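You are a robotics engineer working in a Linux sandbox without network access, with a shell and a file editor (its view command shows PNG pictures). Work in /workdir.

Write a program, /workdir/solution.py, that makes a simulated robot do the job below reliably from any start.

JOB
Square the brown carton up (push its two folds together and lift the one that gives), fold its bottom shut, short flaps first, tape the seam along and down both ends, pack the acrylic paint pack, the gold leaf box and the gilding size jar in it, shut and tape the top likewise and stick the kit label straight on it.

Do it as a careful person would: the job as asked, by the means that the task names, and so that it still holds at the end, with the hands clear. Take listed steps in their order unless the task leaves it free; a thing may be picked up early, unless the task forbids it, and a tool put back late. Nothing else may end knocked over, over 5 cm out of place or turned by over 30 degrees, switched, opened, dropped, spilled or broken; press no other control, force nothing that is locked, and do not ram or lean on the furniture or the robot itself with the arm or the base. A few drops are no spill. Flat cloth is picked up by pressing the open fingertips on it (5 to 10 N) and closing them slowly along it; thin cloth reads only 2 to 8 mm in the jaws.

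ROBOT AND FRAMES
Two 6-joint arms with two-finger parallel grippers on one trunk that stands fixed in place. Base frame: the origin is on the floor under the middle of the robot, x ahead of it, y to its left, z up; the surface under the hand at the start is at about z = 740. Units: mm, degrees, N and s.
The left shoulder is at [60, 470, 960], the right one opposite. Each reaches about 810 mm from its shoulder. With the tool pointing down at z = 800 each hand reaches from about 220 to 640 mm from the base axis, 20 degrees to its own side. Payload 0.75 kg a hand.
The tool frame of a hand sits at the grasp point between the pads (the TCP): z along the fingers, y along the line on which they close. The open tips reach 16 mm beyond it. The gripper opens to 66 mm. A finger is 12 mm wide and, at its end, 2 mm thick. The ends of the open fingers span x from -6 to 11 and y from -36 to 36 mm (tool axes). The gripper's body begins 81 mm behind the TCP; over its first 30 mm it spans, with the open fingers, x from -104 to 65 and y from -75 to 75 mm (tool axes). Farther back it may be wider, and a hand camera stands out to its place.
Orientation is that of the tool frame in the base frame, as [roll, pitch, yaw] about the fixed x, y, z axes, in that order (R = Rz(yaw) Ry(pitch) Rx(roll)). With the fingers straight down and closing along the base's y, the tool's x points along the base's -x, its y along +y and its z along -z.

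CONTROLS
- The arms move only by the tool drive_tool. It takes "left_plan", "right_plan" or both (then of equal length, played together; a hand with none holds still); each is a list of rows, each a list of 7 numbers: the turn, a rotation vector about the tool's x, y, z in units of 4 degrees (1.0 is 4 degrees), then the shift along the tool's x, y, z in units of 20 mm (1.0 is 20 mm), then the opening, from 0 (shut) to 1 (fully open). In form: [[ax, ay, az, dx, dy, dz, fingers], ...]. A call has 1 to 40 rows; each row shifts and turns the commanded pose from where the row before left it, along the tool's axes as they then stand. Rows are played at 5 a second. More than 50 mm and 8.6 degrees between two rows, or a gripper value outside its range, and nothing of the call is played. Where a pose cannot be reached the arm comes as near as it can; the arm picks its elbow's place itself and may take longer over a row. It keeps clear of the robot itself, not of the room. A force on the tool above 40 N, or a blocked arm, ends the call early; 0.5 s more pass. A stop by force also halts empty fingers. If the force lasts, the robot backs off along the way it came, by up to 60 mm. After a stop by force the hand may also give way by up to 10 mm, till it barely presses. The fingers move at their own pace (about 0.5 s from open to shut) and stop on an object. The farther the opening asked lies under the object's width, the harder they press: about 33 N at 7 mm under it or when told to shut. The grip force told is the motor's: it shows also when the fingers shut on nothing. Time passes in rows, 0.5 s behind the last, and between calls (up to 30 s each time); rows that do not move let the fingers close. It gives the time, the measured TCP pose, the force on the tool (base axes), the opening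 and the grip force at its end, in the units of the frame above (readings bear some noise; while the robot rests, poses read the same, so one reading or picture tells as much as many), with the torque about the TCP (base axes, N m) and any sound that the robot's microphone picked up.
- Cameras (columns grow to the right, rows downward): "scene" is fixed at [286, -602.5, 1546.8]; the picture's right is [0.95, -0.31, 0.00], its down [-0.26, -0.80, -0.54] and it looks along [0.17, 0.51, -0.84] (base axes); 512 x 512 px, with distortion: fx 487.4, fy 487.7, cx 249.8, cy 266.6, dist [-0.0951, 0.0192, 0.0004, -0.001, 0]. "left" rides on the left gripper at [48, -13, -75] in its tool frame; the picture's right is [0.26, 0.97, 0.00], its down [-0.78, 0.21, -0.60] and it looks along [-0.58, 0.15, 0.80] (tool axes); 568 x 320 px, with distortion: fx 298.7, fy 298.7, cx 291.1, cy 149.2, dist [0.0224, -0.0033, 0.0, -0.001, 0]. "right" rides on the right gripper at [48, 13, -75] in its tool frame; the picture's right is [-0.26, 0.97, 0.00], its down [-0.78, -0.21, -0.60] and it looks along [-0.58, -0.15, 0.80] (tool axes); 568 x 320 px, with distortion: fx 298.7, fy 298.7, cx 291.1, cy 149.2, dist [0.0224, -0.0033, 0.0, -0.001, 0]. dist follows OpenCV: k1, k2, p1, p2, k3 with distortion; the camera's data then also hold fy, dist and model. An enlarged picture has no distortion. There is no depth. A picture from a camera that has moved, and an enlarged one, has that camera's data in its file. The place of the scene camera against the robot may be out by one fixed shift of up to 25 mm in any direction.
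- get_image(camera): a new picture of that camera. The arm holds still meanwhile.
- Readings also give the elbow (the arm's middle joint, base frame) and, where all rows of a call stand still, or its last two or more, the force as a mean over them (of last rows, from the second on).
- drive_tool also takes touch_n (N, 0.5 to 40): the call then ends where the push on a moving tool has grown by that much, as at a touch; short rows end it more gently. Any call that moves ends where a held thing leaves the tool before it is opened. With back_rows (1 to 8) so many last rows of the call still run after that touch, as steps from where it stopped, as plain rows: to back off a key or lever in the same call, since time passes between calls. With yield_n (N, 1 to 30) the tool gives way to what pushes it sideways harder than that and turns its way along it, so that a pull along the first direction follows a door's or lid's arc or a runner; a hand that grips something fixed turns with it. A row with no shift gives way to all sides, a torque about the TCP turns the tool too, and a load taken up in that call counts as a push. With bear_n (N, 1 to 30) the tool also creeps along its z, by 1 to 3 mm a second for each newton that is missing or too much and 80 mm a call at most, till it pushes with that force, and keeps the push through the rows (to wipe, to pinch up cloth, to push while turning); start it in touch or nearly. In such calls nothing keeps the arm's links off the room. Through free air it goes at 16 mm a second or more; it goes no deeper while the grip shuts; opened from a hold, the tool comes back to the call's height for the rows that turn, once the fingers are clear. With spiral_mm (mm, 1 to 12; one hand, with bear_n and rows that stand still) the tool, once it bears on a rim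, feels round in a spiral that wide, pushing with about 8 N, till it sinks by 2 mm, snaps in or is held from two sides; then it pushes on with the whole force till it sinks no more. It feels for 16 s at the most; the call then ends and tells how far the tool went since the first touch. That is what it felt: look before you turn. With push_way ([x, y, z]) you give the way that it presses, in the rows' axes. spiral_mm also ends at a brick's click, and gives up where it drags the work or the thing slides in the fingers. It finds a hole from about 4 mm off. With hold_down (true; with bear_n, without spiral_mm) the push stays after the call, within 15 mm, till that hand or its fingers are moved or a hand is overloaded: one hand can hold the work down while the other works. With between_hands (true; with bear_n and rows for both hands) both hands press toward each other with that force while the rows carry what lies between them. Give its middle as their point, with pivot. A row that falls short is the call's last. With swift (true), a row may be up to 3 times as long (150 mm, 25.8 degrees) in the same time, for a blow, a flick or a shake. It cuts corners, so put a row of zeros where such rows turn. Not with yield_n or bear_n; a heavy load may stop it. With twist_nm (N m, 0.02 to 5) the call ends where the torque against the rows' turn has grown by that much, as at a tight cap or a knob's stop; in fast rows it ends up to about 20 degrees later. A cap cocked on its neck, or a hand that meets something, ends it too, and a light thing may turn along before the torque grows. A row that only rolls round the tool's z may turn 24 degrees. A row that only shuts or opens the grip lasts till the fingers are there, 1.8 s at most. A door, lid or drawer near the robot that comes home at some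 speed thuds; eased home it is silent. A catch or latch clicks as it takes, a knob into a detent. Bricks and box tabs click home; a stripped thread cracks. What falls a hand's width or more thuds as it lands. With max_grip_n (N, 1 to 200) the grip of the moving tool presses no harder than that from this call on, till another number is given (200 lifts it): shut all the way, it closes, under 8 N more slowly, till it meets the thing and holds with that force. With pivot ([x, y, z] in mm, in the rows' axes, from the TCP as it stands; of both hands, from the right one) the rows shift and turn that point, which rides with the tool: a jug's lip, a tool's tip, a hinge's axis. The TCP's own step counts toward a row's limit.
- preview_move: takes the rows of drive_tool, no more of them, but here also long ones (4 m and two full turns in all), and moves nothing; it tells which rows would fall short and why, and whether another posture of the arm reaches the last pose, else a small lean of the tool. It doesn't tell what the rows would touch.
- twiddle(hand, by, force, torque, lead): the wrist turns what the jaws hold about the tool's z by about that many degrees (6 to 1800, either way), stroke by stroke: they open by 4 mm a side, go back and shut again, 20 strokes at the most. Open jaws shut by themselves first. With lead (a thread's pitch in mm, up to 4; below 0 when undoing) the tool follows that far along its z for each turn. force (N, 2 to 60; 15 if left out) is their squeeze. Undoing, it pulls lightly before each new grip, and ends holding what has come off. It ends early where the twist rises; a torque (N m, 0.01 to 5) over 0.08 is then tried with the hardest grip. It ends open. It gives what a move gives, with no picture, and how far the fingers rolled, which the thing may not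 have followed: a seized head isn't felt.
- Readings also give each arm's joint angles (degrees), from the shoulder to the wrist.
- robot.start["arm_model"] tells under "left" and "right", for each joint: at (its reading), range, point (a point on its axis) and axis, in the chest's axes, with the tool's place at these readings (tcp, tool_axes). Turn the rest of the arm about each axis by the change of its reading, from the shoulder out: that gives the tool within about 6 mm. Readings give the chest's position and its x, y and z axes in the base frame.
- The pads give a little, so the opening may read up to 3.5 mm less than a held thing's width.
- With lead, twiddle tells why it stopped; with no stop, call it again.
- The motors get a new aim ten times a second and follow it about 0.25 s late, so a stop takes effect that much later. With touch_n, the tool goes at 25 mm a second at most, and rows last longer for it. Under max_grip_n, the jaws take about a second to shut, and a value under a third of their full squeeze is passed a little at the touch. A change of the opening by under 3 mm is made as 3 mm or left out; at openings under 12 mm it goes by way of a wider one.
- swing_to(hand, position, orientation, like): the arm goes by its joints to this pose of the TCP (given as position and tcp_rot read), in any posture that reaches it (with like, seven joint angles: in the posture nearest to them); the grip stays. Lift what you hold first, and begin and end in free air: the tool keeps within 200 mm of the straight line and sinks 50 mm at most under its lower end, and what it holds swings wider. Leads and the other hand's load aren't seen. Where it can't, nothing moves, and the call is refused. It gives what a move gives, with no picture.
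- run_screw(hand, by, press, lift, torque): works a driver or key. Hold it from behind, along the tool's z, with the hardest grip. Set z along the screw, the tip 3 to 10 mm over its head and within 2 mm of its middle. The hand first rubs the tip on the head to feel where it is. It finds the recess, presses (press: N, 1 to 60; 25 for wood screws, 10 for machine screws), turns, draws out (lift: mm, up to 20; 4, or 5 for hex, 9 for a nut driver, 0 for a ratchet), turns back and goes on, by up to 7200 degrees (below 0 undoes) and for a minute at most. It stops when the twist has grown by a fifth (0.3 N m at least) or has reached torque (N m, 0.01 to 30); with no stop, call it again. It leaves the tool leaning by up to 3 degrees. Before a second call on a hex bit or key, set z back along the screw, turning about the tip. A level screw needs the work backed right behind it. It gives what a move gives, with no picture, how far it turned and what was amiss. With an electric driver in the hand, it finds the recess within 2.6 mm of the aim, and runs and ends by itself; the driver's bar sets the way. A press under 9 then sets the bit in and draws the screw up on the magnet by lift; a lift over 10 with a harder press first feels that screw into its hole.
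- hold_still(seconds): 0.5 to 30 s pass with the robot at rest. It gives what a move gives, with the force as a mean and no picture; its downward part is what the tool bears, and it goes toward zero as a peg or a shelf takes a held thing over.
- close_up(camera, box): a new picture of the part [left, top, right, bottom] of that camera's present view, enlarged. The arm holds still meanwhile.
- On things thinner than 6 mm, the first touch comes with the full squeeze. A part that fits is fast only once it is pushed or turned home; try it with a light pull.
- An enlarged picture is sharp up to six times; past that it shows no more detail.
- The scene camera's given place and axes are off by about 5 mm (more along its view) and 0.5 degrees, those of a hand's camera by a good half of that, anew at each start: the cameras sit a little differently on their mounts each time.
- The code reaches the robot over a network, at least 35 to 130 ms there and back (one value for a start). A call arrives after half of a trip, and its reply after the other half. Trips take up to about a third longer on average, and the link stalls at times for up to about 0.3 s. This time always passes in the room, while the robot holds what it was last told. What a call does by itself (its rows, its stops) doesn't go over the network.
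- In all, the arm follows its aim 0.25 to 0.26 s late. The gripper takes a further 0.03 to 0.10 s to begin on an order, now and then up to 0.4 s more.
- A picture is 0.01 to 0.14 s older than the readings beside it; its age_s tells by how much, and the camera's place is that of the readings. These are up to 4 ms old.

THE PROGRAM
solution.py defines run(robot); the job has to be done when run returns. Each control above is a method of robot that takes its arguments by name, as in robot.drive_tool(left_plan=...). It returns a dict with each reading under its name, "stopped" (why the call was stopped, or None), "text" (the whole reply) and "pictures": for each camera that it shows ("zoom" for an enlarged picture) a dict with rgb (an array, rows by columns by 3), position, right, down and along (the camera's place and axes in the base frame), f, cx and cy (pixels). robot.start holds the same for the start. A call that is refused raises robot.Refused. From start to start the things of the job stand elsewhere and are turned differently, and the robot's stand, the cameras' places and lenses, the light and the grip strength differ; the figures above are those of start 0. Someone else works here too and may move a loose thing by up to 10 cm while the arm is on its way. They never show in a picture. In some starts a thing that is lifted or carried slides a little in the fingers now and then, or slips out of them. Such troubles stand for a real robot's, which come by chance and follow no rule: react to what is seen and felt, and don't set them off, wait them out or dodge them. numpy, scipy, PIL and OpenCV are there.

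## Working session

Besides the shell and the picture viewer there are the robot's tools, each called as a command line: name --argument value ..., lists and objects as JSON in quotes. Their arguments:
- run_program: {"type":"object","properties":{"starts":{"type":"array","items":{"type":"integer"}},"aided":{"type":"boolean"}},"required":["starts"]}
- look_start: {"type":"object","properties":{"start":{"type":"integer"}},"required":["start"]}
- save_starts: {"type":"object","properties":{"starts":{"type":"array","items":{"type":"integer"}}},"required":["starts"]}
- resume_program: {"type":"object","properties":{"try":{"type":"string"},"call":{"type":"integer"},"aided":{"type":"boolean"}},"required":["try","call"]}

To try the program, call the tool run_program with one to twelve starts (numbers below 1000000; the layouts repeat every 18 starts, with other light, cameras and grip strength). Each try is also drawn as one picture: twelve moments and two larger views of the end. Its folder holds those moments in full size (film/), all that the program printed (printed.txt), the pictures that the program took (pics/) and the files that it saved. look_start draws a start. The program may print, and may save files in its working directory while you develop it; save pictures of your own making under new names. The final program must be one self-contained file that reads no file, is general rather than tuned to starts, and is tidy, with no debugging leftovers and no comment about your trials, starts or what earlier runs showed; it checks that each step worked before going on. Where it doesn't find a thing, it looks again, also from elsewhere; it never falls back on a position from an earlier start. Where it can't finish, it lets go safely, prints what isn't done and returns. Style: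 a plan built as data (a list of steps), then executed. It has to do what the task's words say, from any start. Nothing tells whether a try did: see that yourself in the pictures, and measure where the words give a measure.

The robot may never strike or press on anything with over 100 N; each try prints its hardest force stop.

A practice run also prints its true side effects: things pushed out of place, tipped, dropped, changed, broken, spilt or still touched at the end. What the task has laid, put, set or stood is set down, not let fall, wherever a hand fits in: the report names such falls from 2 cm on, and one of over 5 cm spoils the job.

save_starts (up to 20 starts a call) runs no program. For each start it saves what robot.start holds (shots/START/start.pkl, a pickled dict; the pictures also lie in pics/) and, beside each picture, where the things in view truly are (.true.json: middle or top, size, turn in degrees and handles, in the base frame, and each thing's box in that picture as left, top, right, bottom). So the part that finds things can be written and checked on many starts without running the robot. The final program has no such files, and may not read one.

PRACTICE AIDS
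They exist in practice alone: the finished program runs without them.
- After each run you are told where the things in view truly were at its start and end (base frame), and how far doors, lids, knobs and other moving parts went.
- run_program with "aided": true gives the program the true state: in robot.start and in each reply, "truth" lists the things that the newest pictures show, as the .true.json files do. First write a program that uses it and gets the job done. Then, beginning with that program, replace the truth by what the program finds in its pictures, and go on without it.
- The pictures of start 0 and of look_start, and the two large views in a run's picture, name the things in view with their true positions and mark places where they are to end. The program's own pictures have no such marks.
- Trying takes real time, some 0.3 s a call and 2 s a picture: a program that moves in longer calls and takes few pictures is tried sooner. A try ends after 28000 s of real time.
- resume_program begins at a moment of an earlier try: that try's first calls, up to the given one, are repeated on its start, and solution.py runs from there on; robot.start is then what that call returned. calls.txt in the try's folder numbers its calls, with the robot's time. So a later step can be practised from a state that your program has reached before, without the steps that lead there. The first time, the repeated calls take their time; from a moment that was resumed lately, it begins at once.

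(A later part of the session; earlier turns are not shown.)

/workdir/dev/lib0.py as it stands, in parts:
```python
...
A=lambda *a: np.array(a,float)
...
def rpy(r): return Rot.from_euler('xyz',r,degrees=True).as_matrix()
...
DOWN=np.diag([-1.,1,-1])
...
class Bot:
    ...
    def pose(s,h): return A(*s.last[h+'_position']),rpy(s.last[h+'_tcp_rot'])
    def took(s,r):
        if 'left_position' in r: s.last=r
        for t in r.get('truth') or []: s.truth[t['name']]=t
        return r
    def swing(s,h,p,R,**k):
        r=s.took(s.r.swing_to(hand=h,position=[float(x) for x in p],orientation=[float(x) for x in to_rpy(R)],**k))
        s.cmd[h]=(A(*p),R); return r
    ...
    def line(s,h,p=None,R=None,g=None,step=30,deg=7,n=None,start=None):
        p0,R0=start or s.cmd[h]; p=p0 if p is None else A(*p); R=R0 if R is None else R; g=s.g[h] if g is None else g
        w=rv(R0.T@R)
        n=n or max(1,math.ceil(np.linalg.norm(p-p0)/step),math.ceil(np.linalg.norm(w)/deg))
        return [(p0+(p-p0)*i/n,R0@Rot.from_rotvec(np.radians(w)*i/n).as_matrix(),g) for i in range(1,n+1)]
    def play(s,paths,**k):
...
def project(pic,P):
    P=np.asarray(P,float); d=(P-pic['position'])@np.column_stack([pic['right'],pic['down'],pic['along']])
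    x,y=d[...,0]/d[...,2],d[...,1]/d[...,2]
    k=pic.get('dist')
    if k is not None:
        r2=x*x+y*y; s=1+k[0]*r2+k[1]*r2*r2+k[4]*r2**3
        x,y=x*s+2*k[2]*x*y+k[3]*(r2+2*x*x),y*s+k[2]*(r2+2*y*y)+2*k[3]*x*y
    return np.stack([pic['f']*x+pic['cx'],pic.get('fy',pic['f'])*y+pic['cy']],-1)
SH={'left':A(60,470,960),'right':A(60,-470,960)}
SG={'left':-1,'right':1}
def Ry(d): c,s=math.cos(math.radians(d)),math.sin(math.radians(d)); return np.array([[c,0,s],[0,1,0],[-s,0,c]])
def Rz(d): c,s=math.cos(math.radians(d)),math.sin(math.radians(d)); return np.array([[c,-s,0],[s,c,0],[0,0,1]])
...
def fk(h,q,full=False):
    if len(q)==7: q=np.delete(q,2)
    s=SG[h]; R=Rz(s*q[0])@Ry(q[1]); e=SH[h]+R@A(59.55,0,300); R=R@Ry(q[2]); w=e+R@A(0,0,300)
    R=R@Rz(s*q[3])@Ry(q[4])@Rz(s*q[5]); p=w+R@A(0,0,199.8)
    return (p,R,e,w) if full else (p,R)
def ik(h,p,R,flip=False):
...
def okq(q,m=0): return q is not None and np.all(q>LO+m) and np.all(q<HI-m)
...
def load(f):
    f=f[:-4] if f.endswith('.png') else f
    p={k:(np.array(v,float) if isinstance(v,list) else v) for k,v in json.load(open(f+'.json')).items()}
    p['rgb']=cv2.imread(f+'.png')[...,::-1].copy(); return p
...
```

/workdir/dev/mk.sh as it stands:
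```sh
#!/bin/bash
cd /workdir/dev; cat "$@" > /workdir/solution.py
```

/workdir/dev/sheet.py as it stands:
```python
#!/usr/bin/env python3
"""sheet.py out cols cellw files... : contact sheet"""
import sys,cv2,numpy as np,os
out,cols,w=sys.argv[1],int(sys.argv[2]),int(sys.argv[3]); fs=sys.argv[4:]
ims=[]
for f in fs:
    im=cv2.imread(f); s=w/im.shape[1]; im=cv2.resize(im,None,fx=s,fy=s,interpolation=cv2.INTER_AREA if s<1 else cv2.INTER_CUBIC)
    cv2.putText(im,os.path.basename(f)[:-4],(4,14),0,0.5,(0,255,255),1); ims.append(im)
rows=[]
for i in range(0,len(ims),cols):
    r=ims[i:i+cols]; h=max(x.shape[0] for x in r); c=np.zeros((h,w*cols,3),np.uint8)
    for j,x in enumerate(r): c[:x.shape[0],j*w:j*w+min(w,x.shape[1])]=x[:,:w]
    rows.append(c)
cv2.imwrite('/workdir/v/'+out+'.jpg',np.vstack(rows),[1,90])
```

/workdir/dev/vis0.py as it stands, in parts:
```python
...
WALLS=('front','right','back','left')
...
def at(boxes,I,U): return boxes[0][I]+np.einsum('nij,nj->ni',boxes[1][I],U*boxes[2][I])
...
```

View /workdir/v/a.jpg

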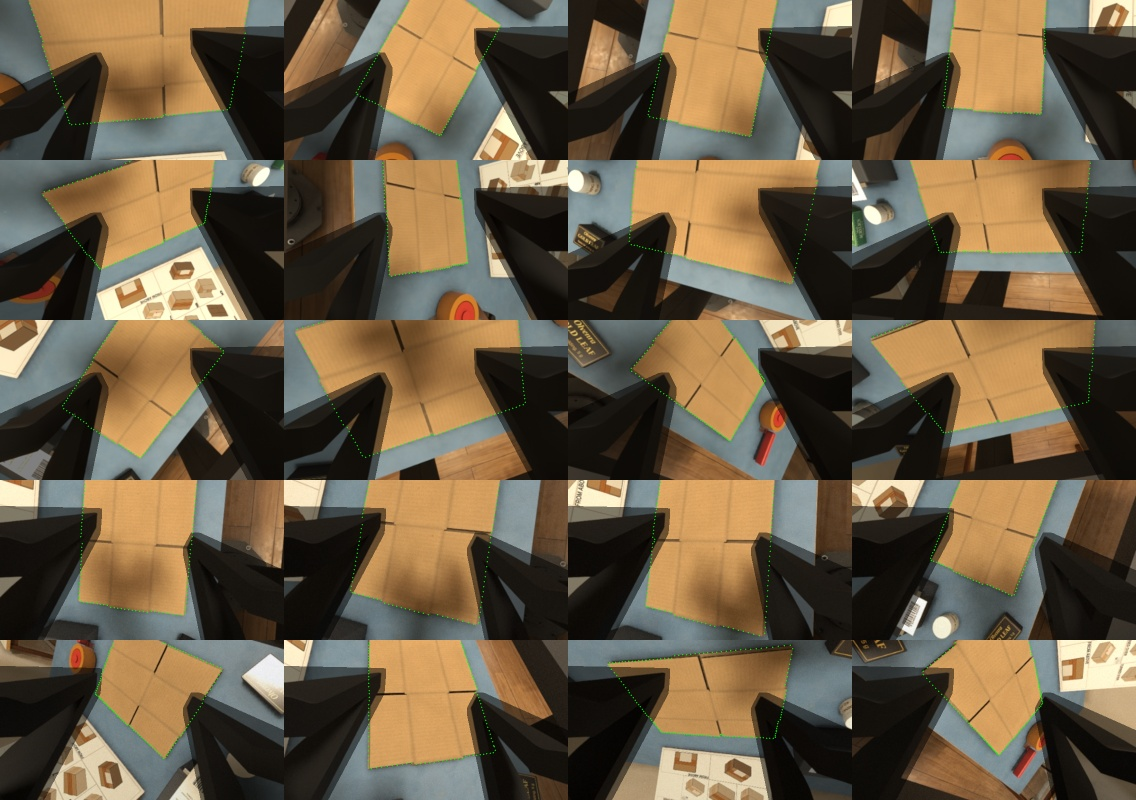

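```bash
cd /workdir; cat > dev/t.py <<'E'
exec(open('/workdir/dev/lib0.py').read()); exec(open('/workdir/dev/vis0.py').read())
np.set_printoptions(precision=2)
def joints(h,q):
    s=SG[h]; ax=[s*Z]; pt=[SH[h]]; R=Rz(s*q[0]); ax.append(R@Y); pt.append(SH[h]); R=R@Ry(q[1]); e=SH[h]+R@A(59.55,0,300); ax.append(R@Y); pt.append(e)
    R=R@Ry(q[2]); w=e+R@A(0,0,300); ax.append(s*R@Z); pt.append(w); R=R@Rz(s*q[3]); ax.append(R@Y); pt.append(w); R=R@Ry(q[4]); ax.append(s*R@Z); pt.append(w); R=R@Rz(s*q[5])
    return np.array(ax),np.array(pt),R,w+R@A(0,0,199.8)
def grav(h,q):
    ax,pt,R,p=joints(h,q)
    ms=[(1,.79,pt[1]*.3+pt[2]*.7),(2,.32,pt[2]*.65+pt[3]*.35),(3,.41,pt[2]*.15+pt[3]*.85),(4,.12,pt[3]+R@A(0,0,45)),(5,.85,pt[3]+R@A(-12,0,105))]
    return np.array([sum(ax[j]@np.cross((c-pt[j])/1e3,A(0,0,-9.81*m)) for k,m,c in ms if k>=j) for j in range(6)])
for run in('007_start8','007_start13'):
  rec=pickle.load(open(f'/workdir/dev/{run}.pkl','rb'))
  for h in('right','left'):
    rs=[r for r in rec if r['h']==h]
    for r in rs:
        r['q']=np.delete(r['r'][h+'_joint angles'],2); r['p']=A(*r['r'][h+'_position']); r['R']=rpy(r['r'][h+'_tcp_rot']); r['P']=at(r['B'],r['obs'][0],r['obs'][1]); r['g']=grav(h,r['q']); r['J']=joints(h,r['q'])
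    def cam(x,r):
        dq=x[:6]+x[12:18]*r['g']+x[24:30]*np.tanh(r['g']/.05)
        p0,R0=fk(h,r['q']); p1,R1=fk(h,r['q']+dq); Q=Rot.from_rotvec(np.radians(x[21:24])).as_matrix(); p1=SH[h]+Q@(p1-SH[h])+x[18:21]; R1=Q@R1
        pic=r['pic']; c=r['R'].T@(pic['position']-r['p'])+x[6:9]; Rc=Rot.from_rotvec(np.radians(x[9:12])).as_matrix()@r['R'].T@np.column_stack([pic['right'],pic['down'],pic['along']])
        p=r['p']+p1-p0; R=R1@R0.T@r['R']; M=R@Rc
        return dict(pic,position=p+R@c,right=M[:,0],down=M[:,1],along=M[:,2])
    for name,sg in(('offs+mount',[3]*6+[3]*3+[.5]*3+[1e-3]*18),('+grav',[3]*6+[3]*3+[.5]*3+[2]*6+[1e-3]*12),('+base',[3]*6+[3]*3+[.5]*3+[2]*6+[5]*3+[1]*3+[1e-3]*6),('+lash',[3]*6+[3]*3+[.5]*3+[2]*6+[1e-3]*6+[1]*6)):
        sg=A(*sg)
        def res(y):
            x=y*sg; return np.r_[np.concatenate([((project(cam(x,r),r['P'])-r['obs'][2])*r['obs'][3]).sum(1) for r in rs]),y*3]
        s=least_squares(res,np.zeros(30),loss='soft_l1'); x=s.x*sg
        print(run,h,name,'med',round(np.median(np.abs(s.fun)),2),'dq',x[:6],'m',x[6:12],'k',x[12:18],*( ['b',x[18:24]] if name=='+base' else []),*(['l',x[24:]] if name=='+lash' else []))
E
python3 dev/t.py
```

```text
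007_start8 right offs+mount med 0.31 dq [-0.45 -0.49  0.79  0.71 -0.83 -1.02] m [-0.13 -0.52 -0.71 -0.4  -0.18  0.01] k [ 0.    0.01 -0.   -0.   -0.   -0.  ]
007_start8 right +grav med 0.26 dq [-0.44 -0.51  0.87  0.71 -0.86 -0.96] m [ 0.48 -0.35 -1.47 -0.37 -0.27 -0.01] k [-0.    0.03 -0.03 -0.19 -0.17 -0.3 ]
007_start8 right +base med 0.25 dq [-0.48  0.33  0.41  0.72 -0.93 -1.  ] m [ 0.23 -0.16  0.11 -0.31 -0.26 -0.02] k [ 0.   -0.    0.02 -0.02 -0.04  0.07] b [-2.8   0.38  1.73  0.04 -0.5  -0.05]
007_start8 right +lash med 0.26 dq [-0.44 -0.46  0.81  0.71 -0.86 -0.96] m [ 0.5  -0.35 -1.45 -0.36 -0.27 -0.01] k [-0.    0.03 -0.03 -0.2  -0.18 -0.27] l [ 0.   -0.05  0.07  0.01  0.   -0.01]
007_start8 left offs+mount med 0.34 dq [-0.82 -0.12  0.14  2.3   0.44  1.24] m [ 1.78 -0.61 -0.34 -0.36 -0.15  0.  ] k [ 0.  0. -0.  0. -0.  0.]
007_start8 left +grav med 0.32 dq [-0.82 -0.22  0.2   2.29  0.47  1.25] m [ 1.84 -0.78 -0.54 -0.39 -0.16  0.  ] k [ 0.    0.02 -0.02 -0.05 -0.11  0.49]
007_start8 left +base med 0.28 dq [-0.57  0.27  0.02  2.27  0.43  1.25] m [ 2.33 -0.11 -0.22 -0.25 -0.22 -0.01] k [-0.    0.   -0.    0.07 -0.01 -0.39] b [ 2.71  3.47 -2.36 -0.63  0.09  0.06]
007_start8 left +lash med 0.32 dq [-0.81 -0.19  0.18  2.29  0.48  1.26] m [ 1.88 -0.84 -0.56 -0.39 -0.16  0.  ] k [ 0.    0.01 -0.02  0.01 -0.07  0.04] l [-0.   -0.02  0.02 -0.03 -0.03  0.02]
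007_start13 right offs+mount med 0.29 dq [-0.52 -0.89  1.04  0.73 -0.91 -0.36] m [-2.23  2.28  4.88  0.06 -0.04 -0.05] k [ 0.  0. -0. -0. -0. -0.]
007_start13 right +grav med 0.27 dq [-0.52 -0.7   0.99  0.73 -0.92 -0.34] m [-1.82  2.67  3.88  0.13 -0.09 -0.04] k [ 0.    0.01 -0.02 -0.21 -0.15  0.21]
007_start13 right +base med 0.25 dq [-0.39  0.02  0.67  0.76 -0.99 -0.26] m [-1.99  2.92  4.16  0.12 -0.04 -0.03] k [-0.    0.02  0.05  0.18  0.02  0.56] b [-0.14 -0.32  1.15  0.26 -0.58 -0.04]
007_start13 right +lash med 0.28 dq [-0.53 -0.75  1.15  0.75 -0.92 -0.35] m [-1.81  2.58  4.15  0.12 -0.09 -0.04] k [-0.    0.02 -0.07 -0.2  -0.1  -0.11] l [ 0.   -0.08  0.09  0.01  0.01 -0.02]
007_start13 left offs+mount med 0.43 dq [ 0.55  0.19 -0.46 -3.3   2.12  1.6 ] m [-4.62  1.34  7.37 -0.23 -0.31 -0.02] k [ 0. -0. -0. -0.  0. -0.]
007_start13 left +grav med 0.36 dq [ 0.57  1.06 -0.92 -3.33  2.16  1.67] m [-4.53  1.29  6.17 -0.2  -0.26 -0.02] k [ 0.   -0.07  0.05 -0.01  0.03 -1.26]
007_start13 left +base med 0.31 dq [ 0.79 -0.2  -0.29 -3.32  2.31  1.81] m [-3.61  2.05  3.43 -0.   -0.33 -0.04] k [ 0.   -0.01  0.02 -0.1  -0.12 -1.18] b [ 6.51 -1.43 -2.1   0.2   0.4  -0.07]
007_start13 left +lash med 0.38 dq [ 0.56  0.92 -0.81 -3.32  2.13  1.62] m [-4.53  1.49  6.37 -0.19 -0.27 -0.03] k [ 0.   -0.07  0.05 -0.13  0.03  0.18] l [-0.    0.08 -0.07  0.06  0.05 -0.1 ]
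```

```bash
cd /workdir; cat > dev/t2.py <<'E'
src=open('/workdir/dev/t.py').read(); exec(src[:src.index('for run in')])
for run in('007_start8','007_start13'):
  rec=pickle.load(open(f'/workdir/dev/{run}.pkl','rb'))
  for h in('right','left'):
    rs=[r for r in rec if r['h']==h]; E=[];G=[];S=[]; last=None
    for r in rs:
        q=np.delete(r['r'][h+'_joint angles'],2); qc=ik(h,*r['cmd'],flip=q[4]<0)
        if last is not None: E.append(q-qc); G.append(grav(h,q)); S.append(np.sign(q-last)*(np.abs(q-last)>1))
        if last is not None and run=='007_start8' and h=='right' and len(E)<14: print(q-qc,'g',grav(h,q),'s',S[-1],r['r'][h+'_force'])
        last=q
    E,G,S=map(np.array,(E,G,S))
    for j in range(6):
        M=np.column_stack([S[:,j],G[:,j],np.ones(len(E))]); x=np.linalg.lstsq(M,E[:,j],rcond=None)[0]
        print(run,h,j,x,'res',np.std(E[:,j]-M@x).round(2))
E
python3 dev/t2.py
```

```text
[ 0.2   1.74  0.61 -0.41 -0.03 -0.22] g [ 0.    7.69  4.26 -0.42  0.05  0.02] s [-1. -1. -0.  1.  0.  1.] [4.9, 3.1, -1.0]
[ 0.05  1.85  0.11 -0.32  0.34 -0.32] g [ 0.    7.66  4.27 -0.46  0.04  0.02] s [-1. -0.  1.  1. -1.  1.] [8.5, 2.9, 0.8]
[ 0.24  1.48  0.21 -0.77 -0.    0.44] g [ 0.    6.62  4.29 -0.51  0.04  0.02] s [-1. -1.  1.  1. -1. -1.] [8.1, 1.8, -0.5]
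[ 0.21  1.3   0.08 -0.41  0.07  0.28] g [ 0.    6.41  4.09 -0.52 -0.04  0.03] s [-0. -0.  1.  1. -1. -1.] [7.1, 2.5, 0.5]
[-0.31  0.44  0.94  0.18  0.33 -0.64] g [ 0.    6.98  4.31 -0.13  0.24  0.02] s [ 1.  1. -1. -1. -1.  1.] [-6.2, -4.8, -1.3]
[ 0.15  0.34  1.18 -0.26 -0.29  0.12] g [ 0.    7.94  4.32 -0.31  0.09  0.01] s [-1.  1. -1.  1.  1. -1.] [-10.2, -4.5, -3.2]
[ 0.04  0.57  0.73 -0.44  0.22 -0.23] g [ 0.    8.57  4.25 -0.48  0.04  0.  ] s [-1.  1. -1.  1.  1.  1.] [-12.1, -3.6, -3.7]
[-0.16  0.55  0.74 -0.01  0.2  -0.41] g [ 0.    8.99  4.23 -0.18  0.18 -0.  ] s [ 1.  1. -1. -1.  1.  1.] [-13.1, -8.3, -6.2]
[0.16 0.77 0.41 0.25 0.34 0.19] g [0.   9.3  4.19 0.1  0.11 0.02] s [ 1.  1. -1. -1.  1. -0.] [-3.6, -3.7, -0.7]
[ 0.01  1.88 -0.09  0.12  0.42 -0.66] g [ 0.    7.59  4.47 -0.1   0.29  0.  ] s [-1. -1.  1.  1. -1.  1.] [9.7, 6.5, 3.1]
[-0.35  1.43  0.37 -0.19 -0.03 -0.07] g [ 0.    6.71  4.19 -0.    0.43  0.01] s [ 1. -1.  1. -1. -1. -0.] [8.4, 4.5, -1.4]
[-0.44  1.07  0.23  0.22 -0.09  0.12] g [ 0.    4.26  4.29 -0.04  0.38  0.03] s [ 1. -1.  1.  1.  1. -1.] [5.1, 4.9, 0.2]
[ 0.48  0.61  0.12 -0.26  0.08 -0.13] g [ 0.    1.57  4.54 -0.2   0.3   0.07] s [-1. -1.  1.  1. -1.  1.] [3.3, 3.8, -0.3]
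007_start8 right 0 [-0.19  0.    0.  ] res 0.18
007_start8 right 1 [-0.67  0.14 -0.01] res 0.3
007_start8 right 2 [-0.39 -0.2   1.42] res 0.23
007_start8 right 3 [-0.12  0.59  0.01] res 0.18
007_start8 right 4 [-0.09  0.47 -0.03] res 0.2
007_start8 right 5 [-0.26  1.41 -0.09] res 0.2
007_start8 left 0 [-0.02  0.    0.03] res 0.16
007_start8 left 1 [-0.82  0.2  -0.5 ] res 0.32
007_start8 left 2 [-0.39  0.38 -1.17] res 0.35
007_start8 left 3 [-0.16  0.33 -0.07] res 0.19
007_start8 left 4 [-0.21  0.3   0.1 ] res 0.21
007_start8 left 5 [-0.36  0.38 -0.03] res 0.26
007_start13 right 0 [-0.26  0.    0.02] res 0.14
007_start13 right 1 [-0.62  0.18 -0.31] res 0.21
007_start13 right 2 [-0.45  0.27 -0.56] res 0.15
007_start13 right 3 [-0.12  0.56 -0.02] res 0.19
007_start13 right 4 [-0.15  0.24 -0.01] res 0.17
007_start13 right 5 [-0.28 -2.39 -0.  ] res 0.16
007_start13 left 0 [-0.14  0.    0.02] res 0.21
007_start13 left 1 [-0.81  0.11  0.38] res 0.34
007_start13 left 2 [-0.49  0.43 -1.23] res 0.3
007_start13 left 3 [-0.1   0.55 -0.05] res 0.38
007_start13 left 4 [-0.09 -0.09  0.08] res 0.24
007_start13 left 5 [-0.33  1.34 -0.08] res 0.4
```

```bash
cd /workdir; cat > dev/lib1.py <<'E'
def joints(h,q):
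    s=SG[h]; ax=[s*Z]; pt=[SH[h]]; R=Rz(s*q[0]); ax.append(R@Y); pt.append(SH[h]); R=R@Ry(q[1]); e=SH[h]+R@A(59.55,0,300); ax.append(R@Y); pt.append(e)
    R=R@Ry(q[2]); w=e+R@A(0,0,300); ax.append(s*R@Z); pt.append(w); R=R@Rz(s*q[3]); ax.append(R@Y); pt.append(w); R=R@Ry(q[4]); ax.append(s*R@Z); pt.append(w); R=R@Rz(s*q[5])
    return np.array(ax),np.array(pt),R,w+R@A(0,0,199.8)
def grav(h,q):
    ax,pt,R,p=joints(h,q)
    ms=[(1,.79,pt[1]*.3+pt[2]*.7),(2,.32,pt[2]*.65+pt[3]*.35),(3,.41,pt[2]*.15+pt[3]*.85),(4,.12,pt[3]+R@A(0,0,45)),(5,.85,pt[3]+R@A(-12,0,105))]
    return np.array([sum(ax[j]@np.cross((c-pt[j])/1e3,A(0,0,-9.81*m)) for k,m,c in ms if k>=j) for j in range(6)])
def ikn(h,p,R,near):
    best=None
    for f in(False,True):
        q=ik(h,p,R,f)
        if q is None: return None
        q[[3,5]]+=360*np.round((near-q)[[3,5]]/360)
        if best is None or np.abs(q-near).sum()<np.abs(best-near).sum(): best=q
    return best
SAG=A(0,.145,.125,.5,.35,0); FRIC=A(.18,.65,.4,.12,.12,.25)
CAL={8:{'right':A(-0.45,-0.49,0.79,0.71,-0.83,-1.02),'left':A(-0.82,-0.12,0.14,2.3,0.44,1.24)},13:{'right':A(-0.52,-0.89,1.04,0.73,-0.91,-0.36),'left':A(0.55,0.19,-0.46,-3.3,2.12,1.6)}}
HANDS=('left','right')
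class Bot2(Bot):
    """poses are true poses"""
    def __init__(s,robot,cal,state=None):
        Bot.__init__(s,robot); s.dq=cal; s.took(robot.start)
        s.qd={h:s.q(h) for h in HANDS}; s.dir={h:np.zeros(6) for h in HANDS}; s.bias={h:np.zeros(6) for h in HANDS}
        s.aim={h:s.true(h) for h in HANDS}; s.calls=0
        if state: s.__dict__.update(state)
    def state(s): return {k:getattr(s,k) for k in('qd','dir','bias','aim','cmd','g')}
    def q(s,h):
        q=np.delete(s.last[h+'_joint angles'],2); r=ikn(h,*s.pose(h),q)
        return r if r is not None and np.abs(r-q).max()<.3 else q
    def true(s,h):
        q=s.q(h); p,R=s.pose(h); p0,R0=fk(h,q); p1,R1=fk(h,q+s.dq[h]); return p+p1-p0,R1@R0.T@R
    def solve(s,h,p,R):
        q=ikn(h,p,R,s.qd[h]+s.dq[h])
        if not okq(q): raise RuntimeError(f'unreachable {h} {p} {R[:,2]} {q}')
        return q-s.dq[h]
    def command(s,h,p,R):
        q=s.solve(h,p,R); s.dir[h]=np.clip(s.dir[h]+(q-s.qd[h])/.15,-1,1); s.qd[h]=q; s.aim[h]=(p,R)
        return fk(h,q-SAG*grav(h,q)+FRIC*s.dir[h]+s.bias[h])
    def path(s,h,p=None,R=None,g=None,step=25,deg=6,n=None): return s.line(h,p,R,g,step,deg,n,start=s.aim[h])
    def run(s,paths,**k):
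        r=s.play({h:[(*s.command(h,p,R),g) for p,R,g in v] for h,v in paths.items()},**k)
        if r['stopped']:
            for h in paths: s.aim[h]=s.true(h); s.qd[h]=s.q(h)
        return r
    def go(s,h,p=None,R=None,g=None,step=25,deg=6,n=None,**k): return s.run({h:s.path(h,p,R,g,step,deg,n)},**k)
    def both(s,l,r,step=25,deg=6,n=None,**k):
        n=n or max(len(s.path(h,*a,step=step,deg=deg)) for h,a in zip(HANDS,(l,r)))
        return s.run({h:s.path(h,*a,n=n) for h,a in zip(HANDS,(l,r))},**k)
    def jump(s,h,p,R,flip=None):
        qs=[q for q in(ik(h,p,R,f) for f in((False,True) if flip is None else (flip,))) if okq(q,2)]
        if not qs: raise RuntimeError(f'unreachable {h} {p} {ik(h,p,R)}')
        q=min(qs,key=lambda q:abs(q[3])+.3*abs(q[5]))-s.dq[h]
        s.dir[h]=np.clip(q-s.qd[h],-1,1); s.qd[h]=q; s.bias[h]*=0
        return s.swing(h,*s.command(h,A(*p),R),like=[float(x) for x in np.insert(q,2,0)])
    def settle(s,*hs,tol=1.,n=4):
        for _ in range(n):
            todo=[h for h in hs if np.linalg.norm(s.true(h)[0]-s.aim[h][0])>tol]
            if not todo: break
            for h in todo:
                e=s.qd[h]-s.q(h); s.bias[h]+=e; s.dir[h]=np.clip(s.dir[h]+e/.15,-1,1)
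            s.run({h:s.path(h,n=1) for h in todo})
    def tip(s,h): p,R=s.true(h); return p+16*R[:,2]
    def say(s,tag,*hs):
        for h in hs or HANDS:
            p,R=s.true(h); print(f"{tag} {h[0]} t={s.last['time']:.0f} tip",s.tip(h),'err',p-s.aim[h][0],'F',A(*s.last[h+'_force']),'w',s.last[h+'_gripper_width'])
    def box(s,tag=''):
        T=s.truth; c=T.get('brown carton'); f=lambda n:T.get('brown carton '+n,{}).get('now','-')
        print(tag,'CARTON',c and (c['centre'],c['yaw'],c['tilt']),'walls',[f(w+' wall') for w in WALLS[1:]],'bot',[f(w+' bottom flap') for w in WALLS],'top',[f(w+' top flap') for w in WALLS])
def aimed(az,el,roll=0):
    """tool pointing to azimuth az, el degrees below level; roll 0: the bulky side up/forward"""
    return Rz(az)@Ry(el-90)@DOWN@Rz(roll)
def tipat(p,R,y=0): return A(*p)-R@A(0,y,16),R
E
cat > dev/e3.py <<'E'
def run(robot):
    b=Bot2(robot,CAL[8])
    RL=aimed(-90,55); RR=aimed(90,70)
    b.jump('left',*tipat((450,40,900),RL)); b.jump('right',*tipat((460,-340,900),RR))
    b.both((*tipat((450,38,765),RL),0),(*tipat((460,-340,765),RR),0)); b.say('above')
    b.settle(*HANDS); b.say('settled')
    for z in(755,750,746,743,740,737):
        b.both(tipat((450,38,z),RL),tipat((460,-340,z),RR)); b.say(f'z{z}')
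    b.both(tipat((450,31,744),RL),tipat((460,-333,745),RR)); b.say('close'); b.pic('scene'); b.pic('left'); b.pic('right'); b.box()
    for k in range(1,5):
        b.both(tipat((450,31-2*k,744),RL),tipat((460,-333+3*k,745),RR)); b.say(f'push{k}'); b.box()
    for a in(4,8,12,16,20,25,30,40):
        d=A(0,-math.cos(math.radians(a)),math.sin(math.radians(a)))
        b.go('right',*tipat(A(460,-180,743)+d*150+A(0,9,0),RR),step=6); b.say(f'a{a}'); b.box()
    b.pic('scene'); b.box()
E
dev/mk.sh lib0.py vis0.py lib1.py e3.py
```

```text
(no output)
```

run_program --starts '[8]' --aided true

```text
start 8: the program ran to its end; ended at 27 s after 30 calls; force stops 0; side effects: kit carton right is still touched; kit carton back is still touched; kit carton left is still touched; kit label feed is still touched; picture: runs/008_start8/film.png
truly, at the start (base frame, mm): brown carton middle [460.0, -75.0, 742.0], turned -90.0 degrees; acrylic paint pack middle [429.0, 278.0, 754.0], turned -23.0 degrees; brown carton inside top [415.0, -75.0, 818.0], turned -90.0 degrees; gold leaf box middle [326.0, 116.0, 756.0], turned -108.0 degrees; gilding size jar middle [459.0, 153.0, 760.0], turned -18.0 degrees; kit label middle [555.0, 140.0, 815.0], turned -90.0 degrees; brown carton front bottom flap middle [371.0, -75.0, 742.0], turned to 0.0 degrees (shut 90.0, open 0.0); brown carton left bottom flap middle [375.0, -45.0, 748.0], turned to 0.0 degrees (shut 90.0, open 0.0); brown carton back bottom flap middle [371.0, -225.0, 751.0], turned to 0.0 degrees (shut 90.0, open 0.0); brown carton right bottom flap middle [375.0, -255.0, 744.0], turned to -0.0 degrees (shut 90.0, open 0.0); brown carton left wall middle [460.0, -45.0, 748.0], turned to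 2.0 degrees (shut 90.0, open 0.0); brown carton back wall middle [460.0, -225.0, 751.0], turned to 178.0 degrees (shut 90.0, open 0.0); brown carton right wall middle [460.0, -255.0, 744.0], turned to 2.0 degrees (shut 90.0, open 0.0); label feeder middle [581.0, 140.0, 777.0], turned -90.0 degrees; brown carton left top flap middle [545.0, -45.0, 748.0], turned to 0.0 degrees (shut 90.0, open 0.0); brown carton front top flap middle [549.0, -75.0, 742.0], turned to 0.0 degrees (shut 90.0, open 0.0)
truly, at the end (base frame, mm): brown carton middle [461.0, -68.0, 769.0], turned -90.0 degrees; acrylic paint pack middle [429.0, 278.0, 754.0], turned -23.0 degrees; gold leaf box middle [326.0, 116.0, 756.0], turned -108.0 degrees; kit label middle [555.0, 140.0, 815.0], turned -90.0 degrees; brown carton left wall middle [461.0, -37.0, 767.0], turned to 2.1 degrees (shut 90.0, open 0.0); brown carton right wall middle [462.0, -242.0, 818.0], turned to 2.0 degrees (shut 90.0, open 0.0); brown carton left bottom flap middle [376.0, -38.0, 767.0], turned to 0.0 degrees (shut 90.0, open 0.0); brown carton right top flap middle [546.0, -241.0, 818.0], turned to -0.0 degrees (shut 90.0, open 0.0); brown carton left top flap middle [546.0, -37.0, 767.0], turned to 0.0 degrees (shut 90.0, open 0.0); brown carton back wall middle [461.0, -211.0, 816.0], turned to 178.0 degrees (shut 90.0, open 0.0); brown carton right bottom flap middle [377.0, -242.0, 818.0], turned to -0.0 degrees (shut 90.0, open 0.0); brown carton front bottom flap middle [372.0, -68.0, 769.0], turned to 0.0 degrees (shut 90.0, open 0.0); brown carton front top flap middle [550.0, -68.0, 769.0], turned to 0.0 degrees (shut 90.0, open 0.0); brown carton back top flap middle [550.0, -211.0, 816.0], turned to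 0.0 degrees (shut 90.0, open 0.0); brown carton back bottom flap middle [373.0, -211.0, 816.0], turned to 0.0 degrees (shut 90.0, open 0.0); label feeder middle [581.0, 140.0, 777.0], turned -90.0 degrees
truly, parts that move: brown carton front bottom flap turns from 90 (shut) to 0 (open) degrees: 0 at the start, 0 to 0 on the way, 0 at the end; brown carton left bottom flap turns from 90 (shut) to 0 (open) degrees: 0 at the start, 0 to 0 on the way, 0 at the end; brown carton back bottom flap turns from 90 (shut) to 0 (open) degrees: 0 at the start, 0 to 0 on the way, 0 at the end; brown carton right bottom flap turns from 90 (shut) to 0 (open) degrees: -0 at the start, -0 to -0 on the way, -0 at the end; brown carton left wall turns from 90 (shut) to 0 (open) degrees: 2 at the start, 2 to 2.1 on the way, 2.1 at the end; brown carton back wall turns from 90 (shut) to 0 (open) degrees: 178 at the start, 178 to 178 on the way, 178 at the end; brown carton right wall turns from 90 (shut) to 0 (open) degrees: 2 at the start, 2 to 2 on the way, 2 at the end; brown carton left top flap turns from 90 (shut) to 0 (open) degrees: 0 at the start, 0 to 0 on the way, 0 at the end
0.0
 CARTON ([460.0, -71.0, 742.0], -90.0, 0) walls [2.0, 178.0, 2.0] bot [0.0, -0.0, 0.0, 0.0] top [0.0, -0.0, 0.0, 0.0]
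a4 l t=19 tip [456.4  26.2 750.8] err [6.3 3.3 6.8] F [-8.7 11.6 10.7] w 0.0
a4 r t=19 tip [ 463.6 -329.1  753.8] err [ 3.5 -8.5  0.3] F [ 4.  -3.  -6.1] w 0.0
 CARTON ([460.0, -71.0, 743.0], -90.0, 1) walls [2.0, 178.0, 2.0] bot [0.0, -0.0, 0.0, 0.0] top [0.0, -0.0, 0.0, 0.0]
a8 l t=20 tip [456.5  26.2 750.8] err [6.4 3.3 6.8] F [-9.9 11.5 11.1] w 0.0
a8 r t=20 tip [ 463.1 -328.8  764.2] err [ 2.9 -9.2  0.4] F [ 0.6 -4.6 -7. ] w 0.0
 CARTON ([460.0, -71.0, 746.0], -90.0, 3) walls [2.0, 178.0, 2.0] bot [0.0, -0.0, 0.0, 0.0] top [0.0, -0.0, 0.0, 0.0]
a12 l t=21 tip [456.6  26.2 750.8] err [6.5 3.3 6.8] F [-7.9 10.7 10.1] w 0.0
a12 r t=21 tip [ 462.7 -328.4  774. ] err [  2.6 -10.7  -0.2] F [-0.9 -4.8 -6. ] w 0.0
 CARTON ([461.0, -71.0, 749.0], -90.0, 4) walls [2.0, 178.0, 2.0] bot [0.0, -0.0, 0.0, 0.0] top [0.0, -0.0, 0.0, 0.0]
a16 l t=22 tip [456.7  26.3 750.8] err [6.6 3.4 6.8] F [-7.7 10.5 10.9] w 0.0
a16 r t=22 tip [ 463.8 -327.1  784.1] err [  3.7 -11.8  -0.3] F [ 0.1 -5.1 -5.7] w 0.0
 CARTON ([461.0, -71.0, 752.0], -90.0, 6) walls [2.0, 178.0, 2.0] bot [0.0, -0.0, 0.0, 0.0] top [0.0, -0.0, 0.0, 0.0]
a20 l t=23 tip [456.7  26.4 750.7] err [6.6 3.5 6.7] F [-7.6 10.7 10.6] w 0.0
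a20 r t=23 tip [ 464.7 -326.1  793.1] err [  4.6 -14.1  -1.2] F [-0.5 -5.9 -6. ] w 0.0
 CARTON ([461.0, -71.0, 755.0], -90.0, 7) walls [2.0, 178.0, 2.0] bot [0.0, -0.0, 0.0, 0.0] top [0.0, -0.0, 0.0, 0.0]
a25 l t=24 tip [456.9  26.5 750.7] err [6.8 3.6 6.7] F [-7.1 11.  10.3] w 0.0
a25 r t=24 tip [ 464.7 -323.6  806.6] err [  4.5 -16.6   0.2] F [ 0.8 -6.4 -5. ] w 0.0
 CARTON ([461.0, -70.0, 759.0], -90.0, 9) walls [2.0, 178.0, 2.0] bot [0.0, -0.0, 0.0, 0.0] top [0.0, -0.0, 0.0, 0.0]
a30 l t=25 tip [457.   26.5 750.7] err [6.9 3.6 6.7] F [-6.8  9.8 11.1] w 0.0
a30 r t=25 tip [ 466.6 -321.6  818.1] err [  6.4 -20.6   0.1] F [ 0.6 -9.5 -5.4] w 0.0
 CARTON ([461.0, -70.0, 762.0], -90.0, 11) walls [2.0, 178.0, 2.1] bot [0.0, -0.0, 0.0, 0.0] top [0.0, -0.0, 0.0, 0.0]
a40 l t=27 tip [457.2  26.9 750.6] err [7.  4.  6.6] F [-6.9 10.5 11. ] w 0.0
a40 r t=27 tip [ 471.3 -315.8  840.4] err [ 10.9 -29.6   1.1] F [ -0.5 -11.7  -2. ] w 0.0
 CARTON ([461.0, -68.0, 769.0], -90.0, 15) walls [2.0, 178.0, 2.1] bot [0.0, -0.0, 0.0, 0.0] top [0.0, -0.0, 0.0, 0.0]
 CARTON ([461.0, -68.0, 769.0], -90.0, 15) walls [2.0, 178.0, 2.1] bot [0.0, -0.0, 0.0, 0.0] top [0.0, -0.0, 0.0, 0.0]
```

```bash
cd /workdir; head -32 runs/008_start8/printed.txt | cut -c1-130; dev/sheet.py a 2 568 $(ls runs/008_start8/pics/*.png | grep -v 000_)
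```

```text
above l t=6 tip [449.3  40.4 765.6] err [-0.7  2.4  0.6] F [-6.2  6.4  3.6] w 0.0
above r t=6 tip [ 461.1 -339.3  765.2] err [1.1 0.7 0.2] F [1.  0.8 3.1] w 0.0
settled l t=10 tip [449.9  37.7 765.1] err [-0.  -0.3  0.1] F [-0.2  0.   0. ] w 0.0
settled r t=10 tip [ 460.2 -340.2  766. ] err [ 0.1 -0.2  1. ] F [-4.9  0.   0.2] w 0.0
z755 l t=10 tip [450.2  38.6 753.5] err [ 0.2  0.6 -1.5] F [-3.7  2.8  3.8] w 0.0
z755 r t=10 tip [ 459.9 -340.8  756.3] err [-0.1 -0.8  1.4] F [-6.7 -0.8  2.2] w 0.0
z750 l t=11 tip [452.7  37.2 751.4] err [ 2.7 -0.8  1.4] F [-2.4  2.2  3.3] w 0.0
z750 r t=11 tip [ 459.8 -340.8  750.5] err [-0.2 -0.7  0.5] F [-6.1  0.3  3.2] w 0.0
z746 l t=12 tip [454.5  36.5 751.4] err [ 4.3 -1.5  5.3] F [-5.3  3.   6.7] w 0.0
z746 r t=12 tip [ 460.5 -340.6  747.1] err [ 0.5 -0.6  1.1] F [-6. -1.  4.] w 0.0
z743 l t=13 tip [455.2  35.7 751.3] err [ 5.  -2.1  8.2] F [-6.9  4.8  9.8] w 0.0
z743 r t=13 tip [ 461.3 -340.8  744.7] err [ 1.3 -0.8  1.7] F [-4.  -0.2  3.3] w 0.0
z740 l t=13 tip [456.1  35.2 751.1] err [ 5.8 -2.6 10.9] F [-9.3  7.6 12.3] w 0.0
z740 r t=13 tip [ 461.8 -340.5  743.3] err [ 1.7 -0.5  3.3] F [-5.1  0.2  6.2] w 0.0
z737 l t=14 tip [456.9  34.6 750.7] err [ 6.6 -3.2 13.5] F [-9.   8.1 15.5] w 0.0
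z737 r t=14 tip [ 462.  -340.5  743.2] err [ 1.9 -0.5  6.2] F [-8.  -2.3 12. ] w 0.0
close l t=15 tip [453.3  30.7 751.7] err [ 3.2 -0.2  7.6] F [-5.9  5.8  1.9] w 0.0
close r t=15 tip [ 461.2 -334.5  745.5] err [ 1.3 -1.5  0.5] F [ 0.8 -0.1 -5.7] w 0.0
 CARTON ([460.0, -75.0, 742.0], -90.0, 0) walls [2.0, 178.0, 2.0] bot [0.0, -0.0, 0.0, 0.0] top [0.0, -0.0, 0.0, 0.0]
push1 l t=16 tip [453.5  28.7 750.9] err [ 3.3 -0.1  6.8] F [-8.2  7.4  8.2] w 0.0
push1 r t=16 tip [ 461.7 -333.   745.8] err [ 1.7 -3.   0.8] F [-1.1 -0.9 -3. ] w 0.0
 CARTON ([460.0, -74.0, 742.0], -90.0, 0) walls [2.0, 178.0, 2.0] bot [0.0, -0.0, 0.0, 0.0] top [0.0, -0.0, 0.0, 0.0]
push2 l t=17 tip [454.8  27.4 751. ] err [4.5 0.6 6.9] F [-8.9  7.8  9.2] w 0.0
push2 r t=17 tip [ 462.8 -330.   745.8] err [ 2.7 -2.9  0.8] F [ 0.6 -0.6 -1.5] w 0.0
 CARTON ([460.0, -72.0, 742.0], -90.0, 0) walls [2.0, 178.0, 2.0] bot [0.0, -0.0, 0.0, 0.0] top [0.0, -0.0, 0.0, 0.0]
push3 l t=17 tip [455.8  26.5 750.8] err [5.6 1.6 6.7] F [-8.1  9.3  7.8] w 0.0
push3 r t=17 tip [ 462.9 -329.2  745.8] err [ 2.8 -5.1  0.8] F [-2.9 -3.2 -1.2] w 0.0
 CARTON ([460.0, -71.0, 742.0], -90.0, 0) walls [2.0, 178.0, 2.0] bot [0.0, -0.0, 0.0, 0.0] top [0.0, -0.0, 0.0, 0.0]
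push4 l t=18 tip [456.2  26.3 750.6] err [6.  3.4 6.6] F [-10.5  12.3  10.5] w 0.0
push4 r t=18 tip [ 463.5 -329.4  745.8] err [ 3.3 -8.4  0.8] F [-1.3 -4.7  0.1] w 0.0
 CARTON ([460.0, -71.0, 742.0], -90.0, 0) walls [2.0, 178.0, 2.0] bot [0.0, -0.0, 0.0, 0.0] top [0.0, -0.0, 0.0, 0.0]
a4 l t=19 tip [456.4  26.2 750.8] err [6.3 3.3 6.8] F [-8.7 11.6 10.7] w 0.0
```

View /workdir/v/a.jpg

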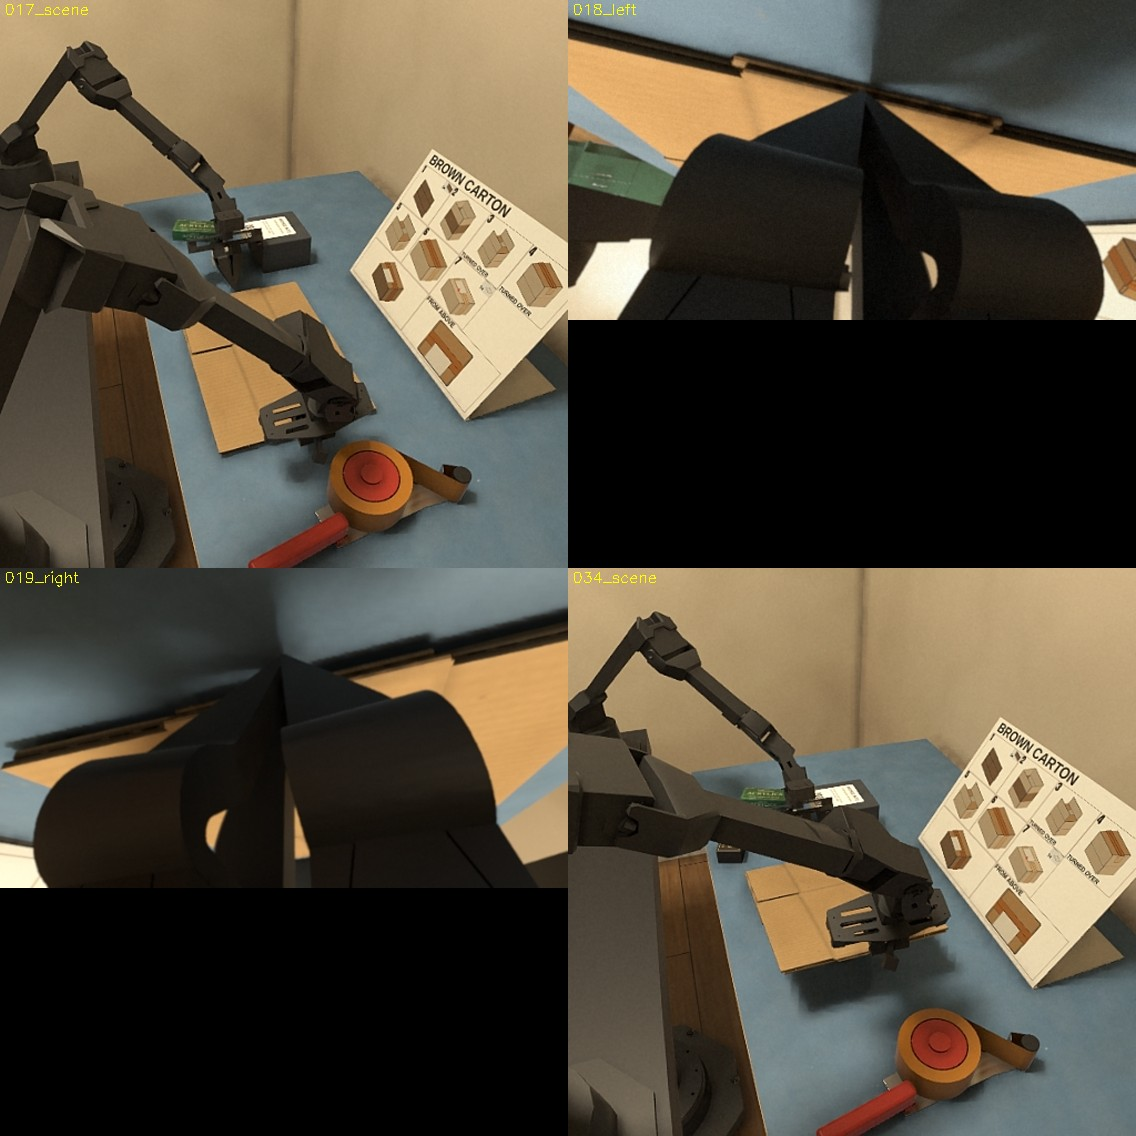

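```bash
cd /workdir; cat > dev/e3.py <<'E'
def run(robot):
    b=Bot2(robot,CAL[8])
    RL=aimed(-90,66,90); RR=aimed(90,66,-90); print(RL[:,0],RR[:,0])
    b.jump('left',*tipat((455,40,900),RL)); b.jump('right',*tipat((455,-340,900),RR))
    b.both((*tipat((455,38,755),RL),0),(*tipat((455,-340,755),RR),0))
    b.settle(*HANDS)
    for z in(746,742,740):
        b.both(tipat((455,38,z),RL),tipat((455,-340,z),RR)); b.say(f'z{z}')
    b.both(tipat((455,32,741),RL),tipat((455,-333,742),RR)); b.say('close'); b.pic('scene'); b.box()
    for k in range(1,9):
        r=b.both(tipat((455,32-4*k,741),RL),tipat((455,-333+4*k,742+k*.7),RR)); b.say(f'push{k}'); b.box()
        if r['stopped']: break
    b.pic('left'); b.pic('right')
    p=b.aim['right'][0].copy()
    for a in range(1,7):
        b.go('right',p+A(0,a*.5,a*5),step=6); b.say(f'a{a}','right'); b.box()
    b.pic('scene'); b.box()
E
dev/mk.sh lib0.py vis0.py lib1.py e3.py
```

```text
(no output)
```

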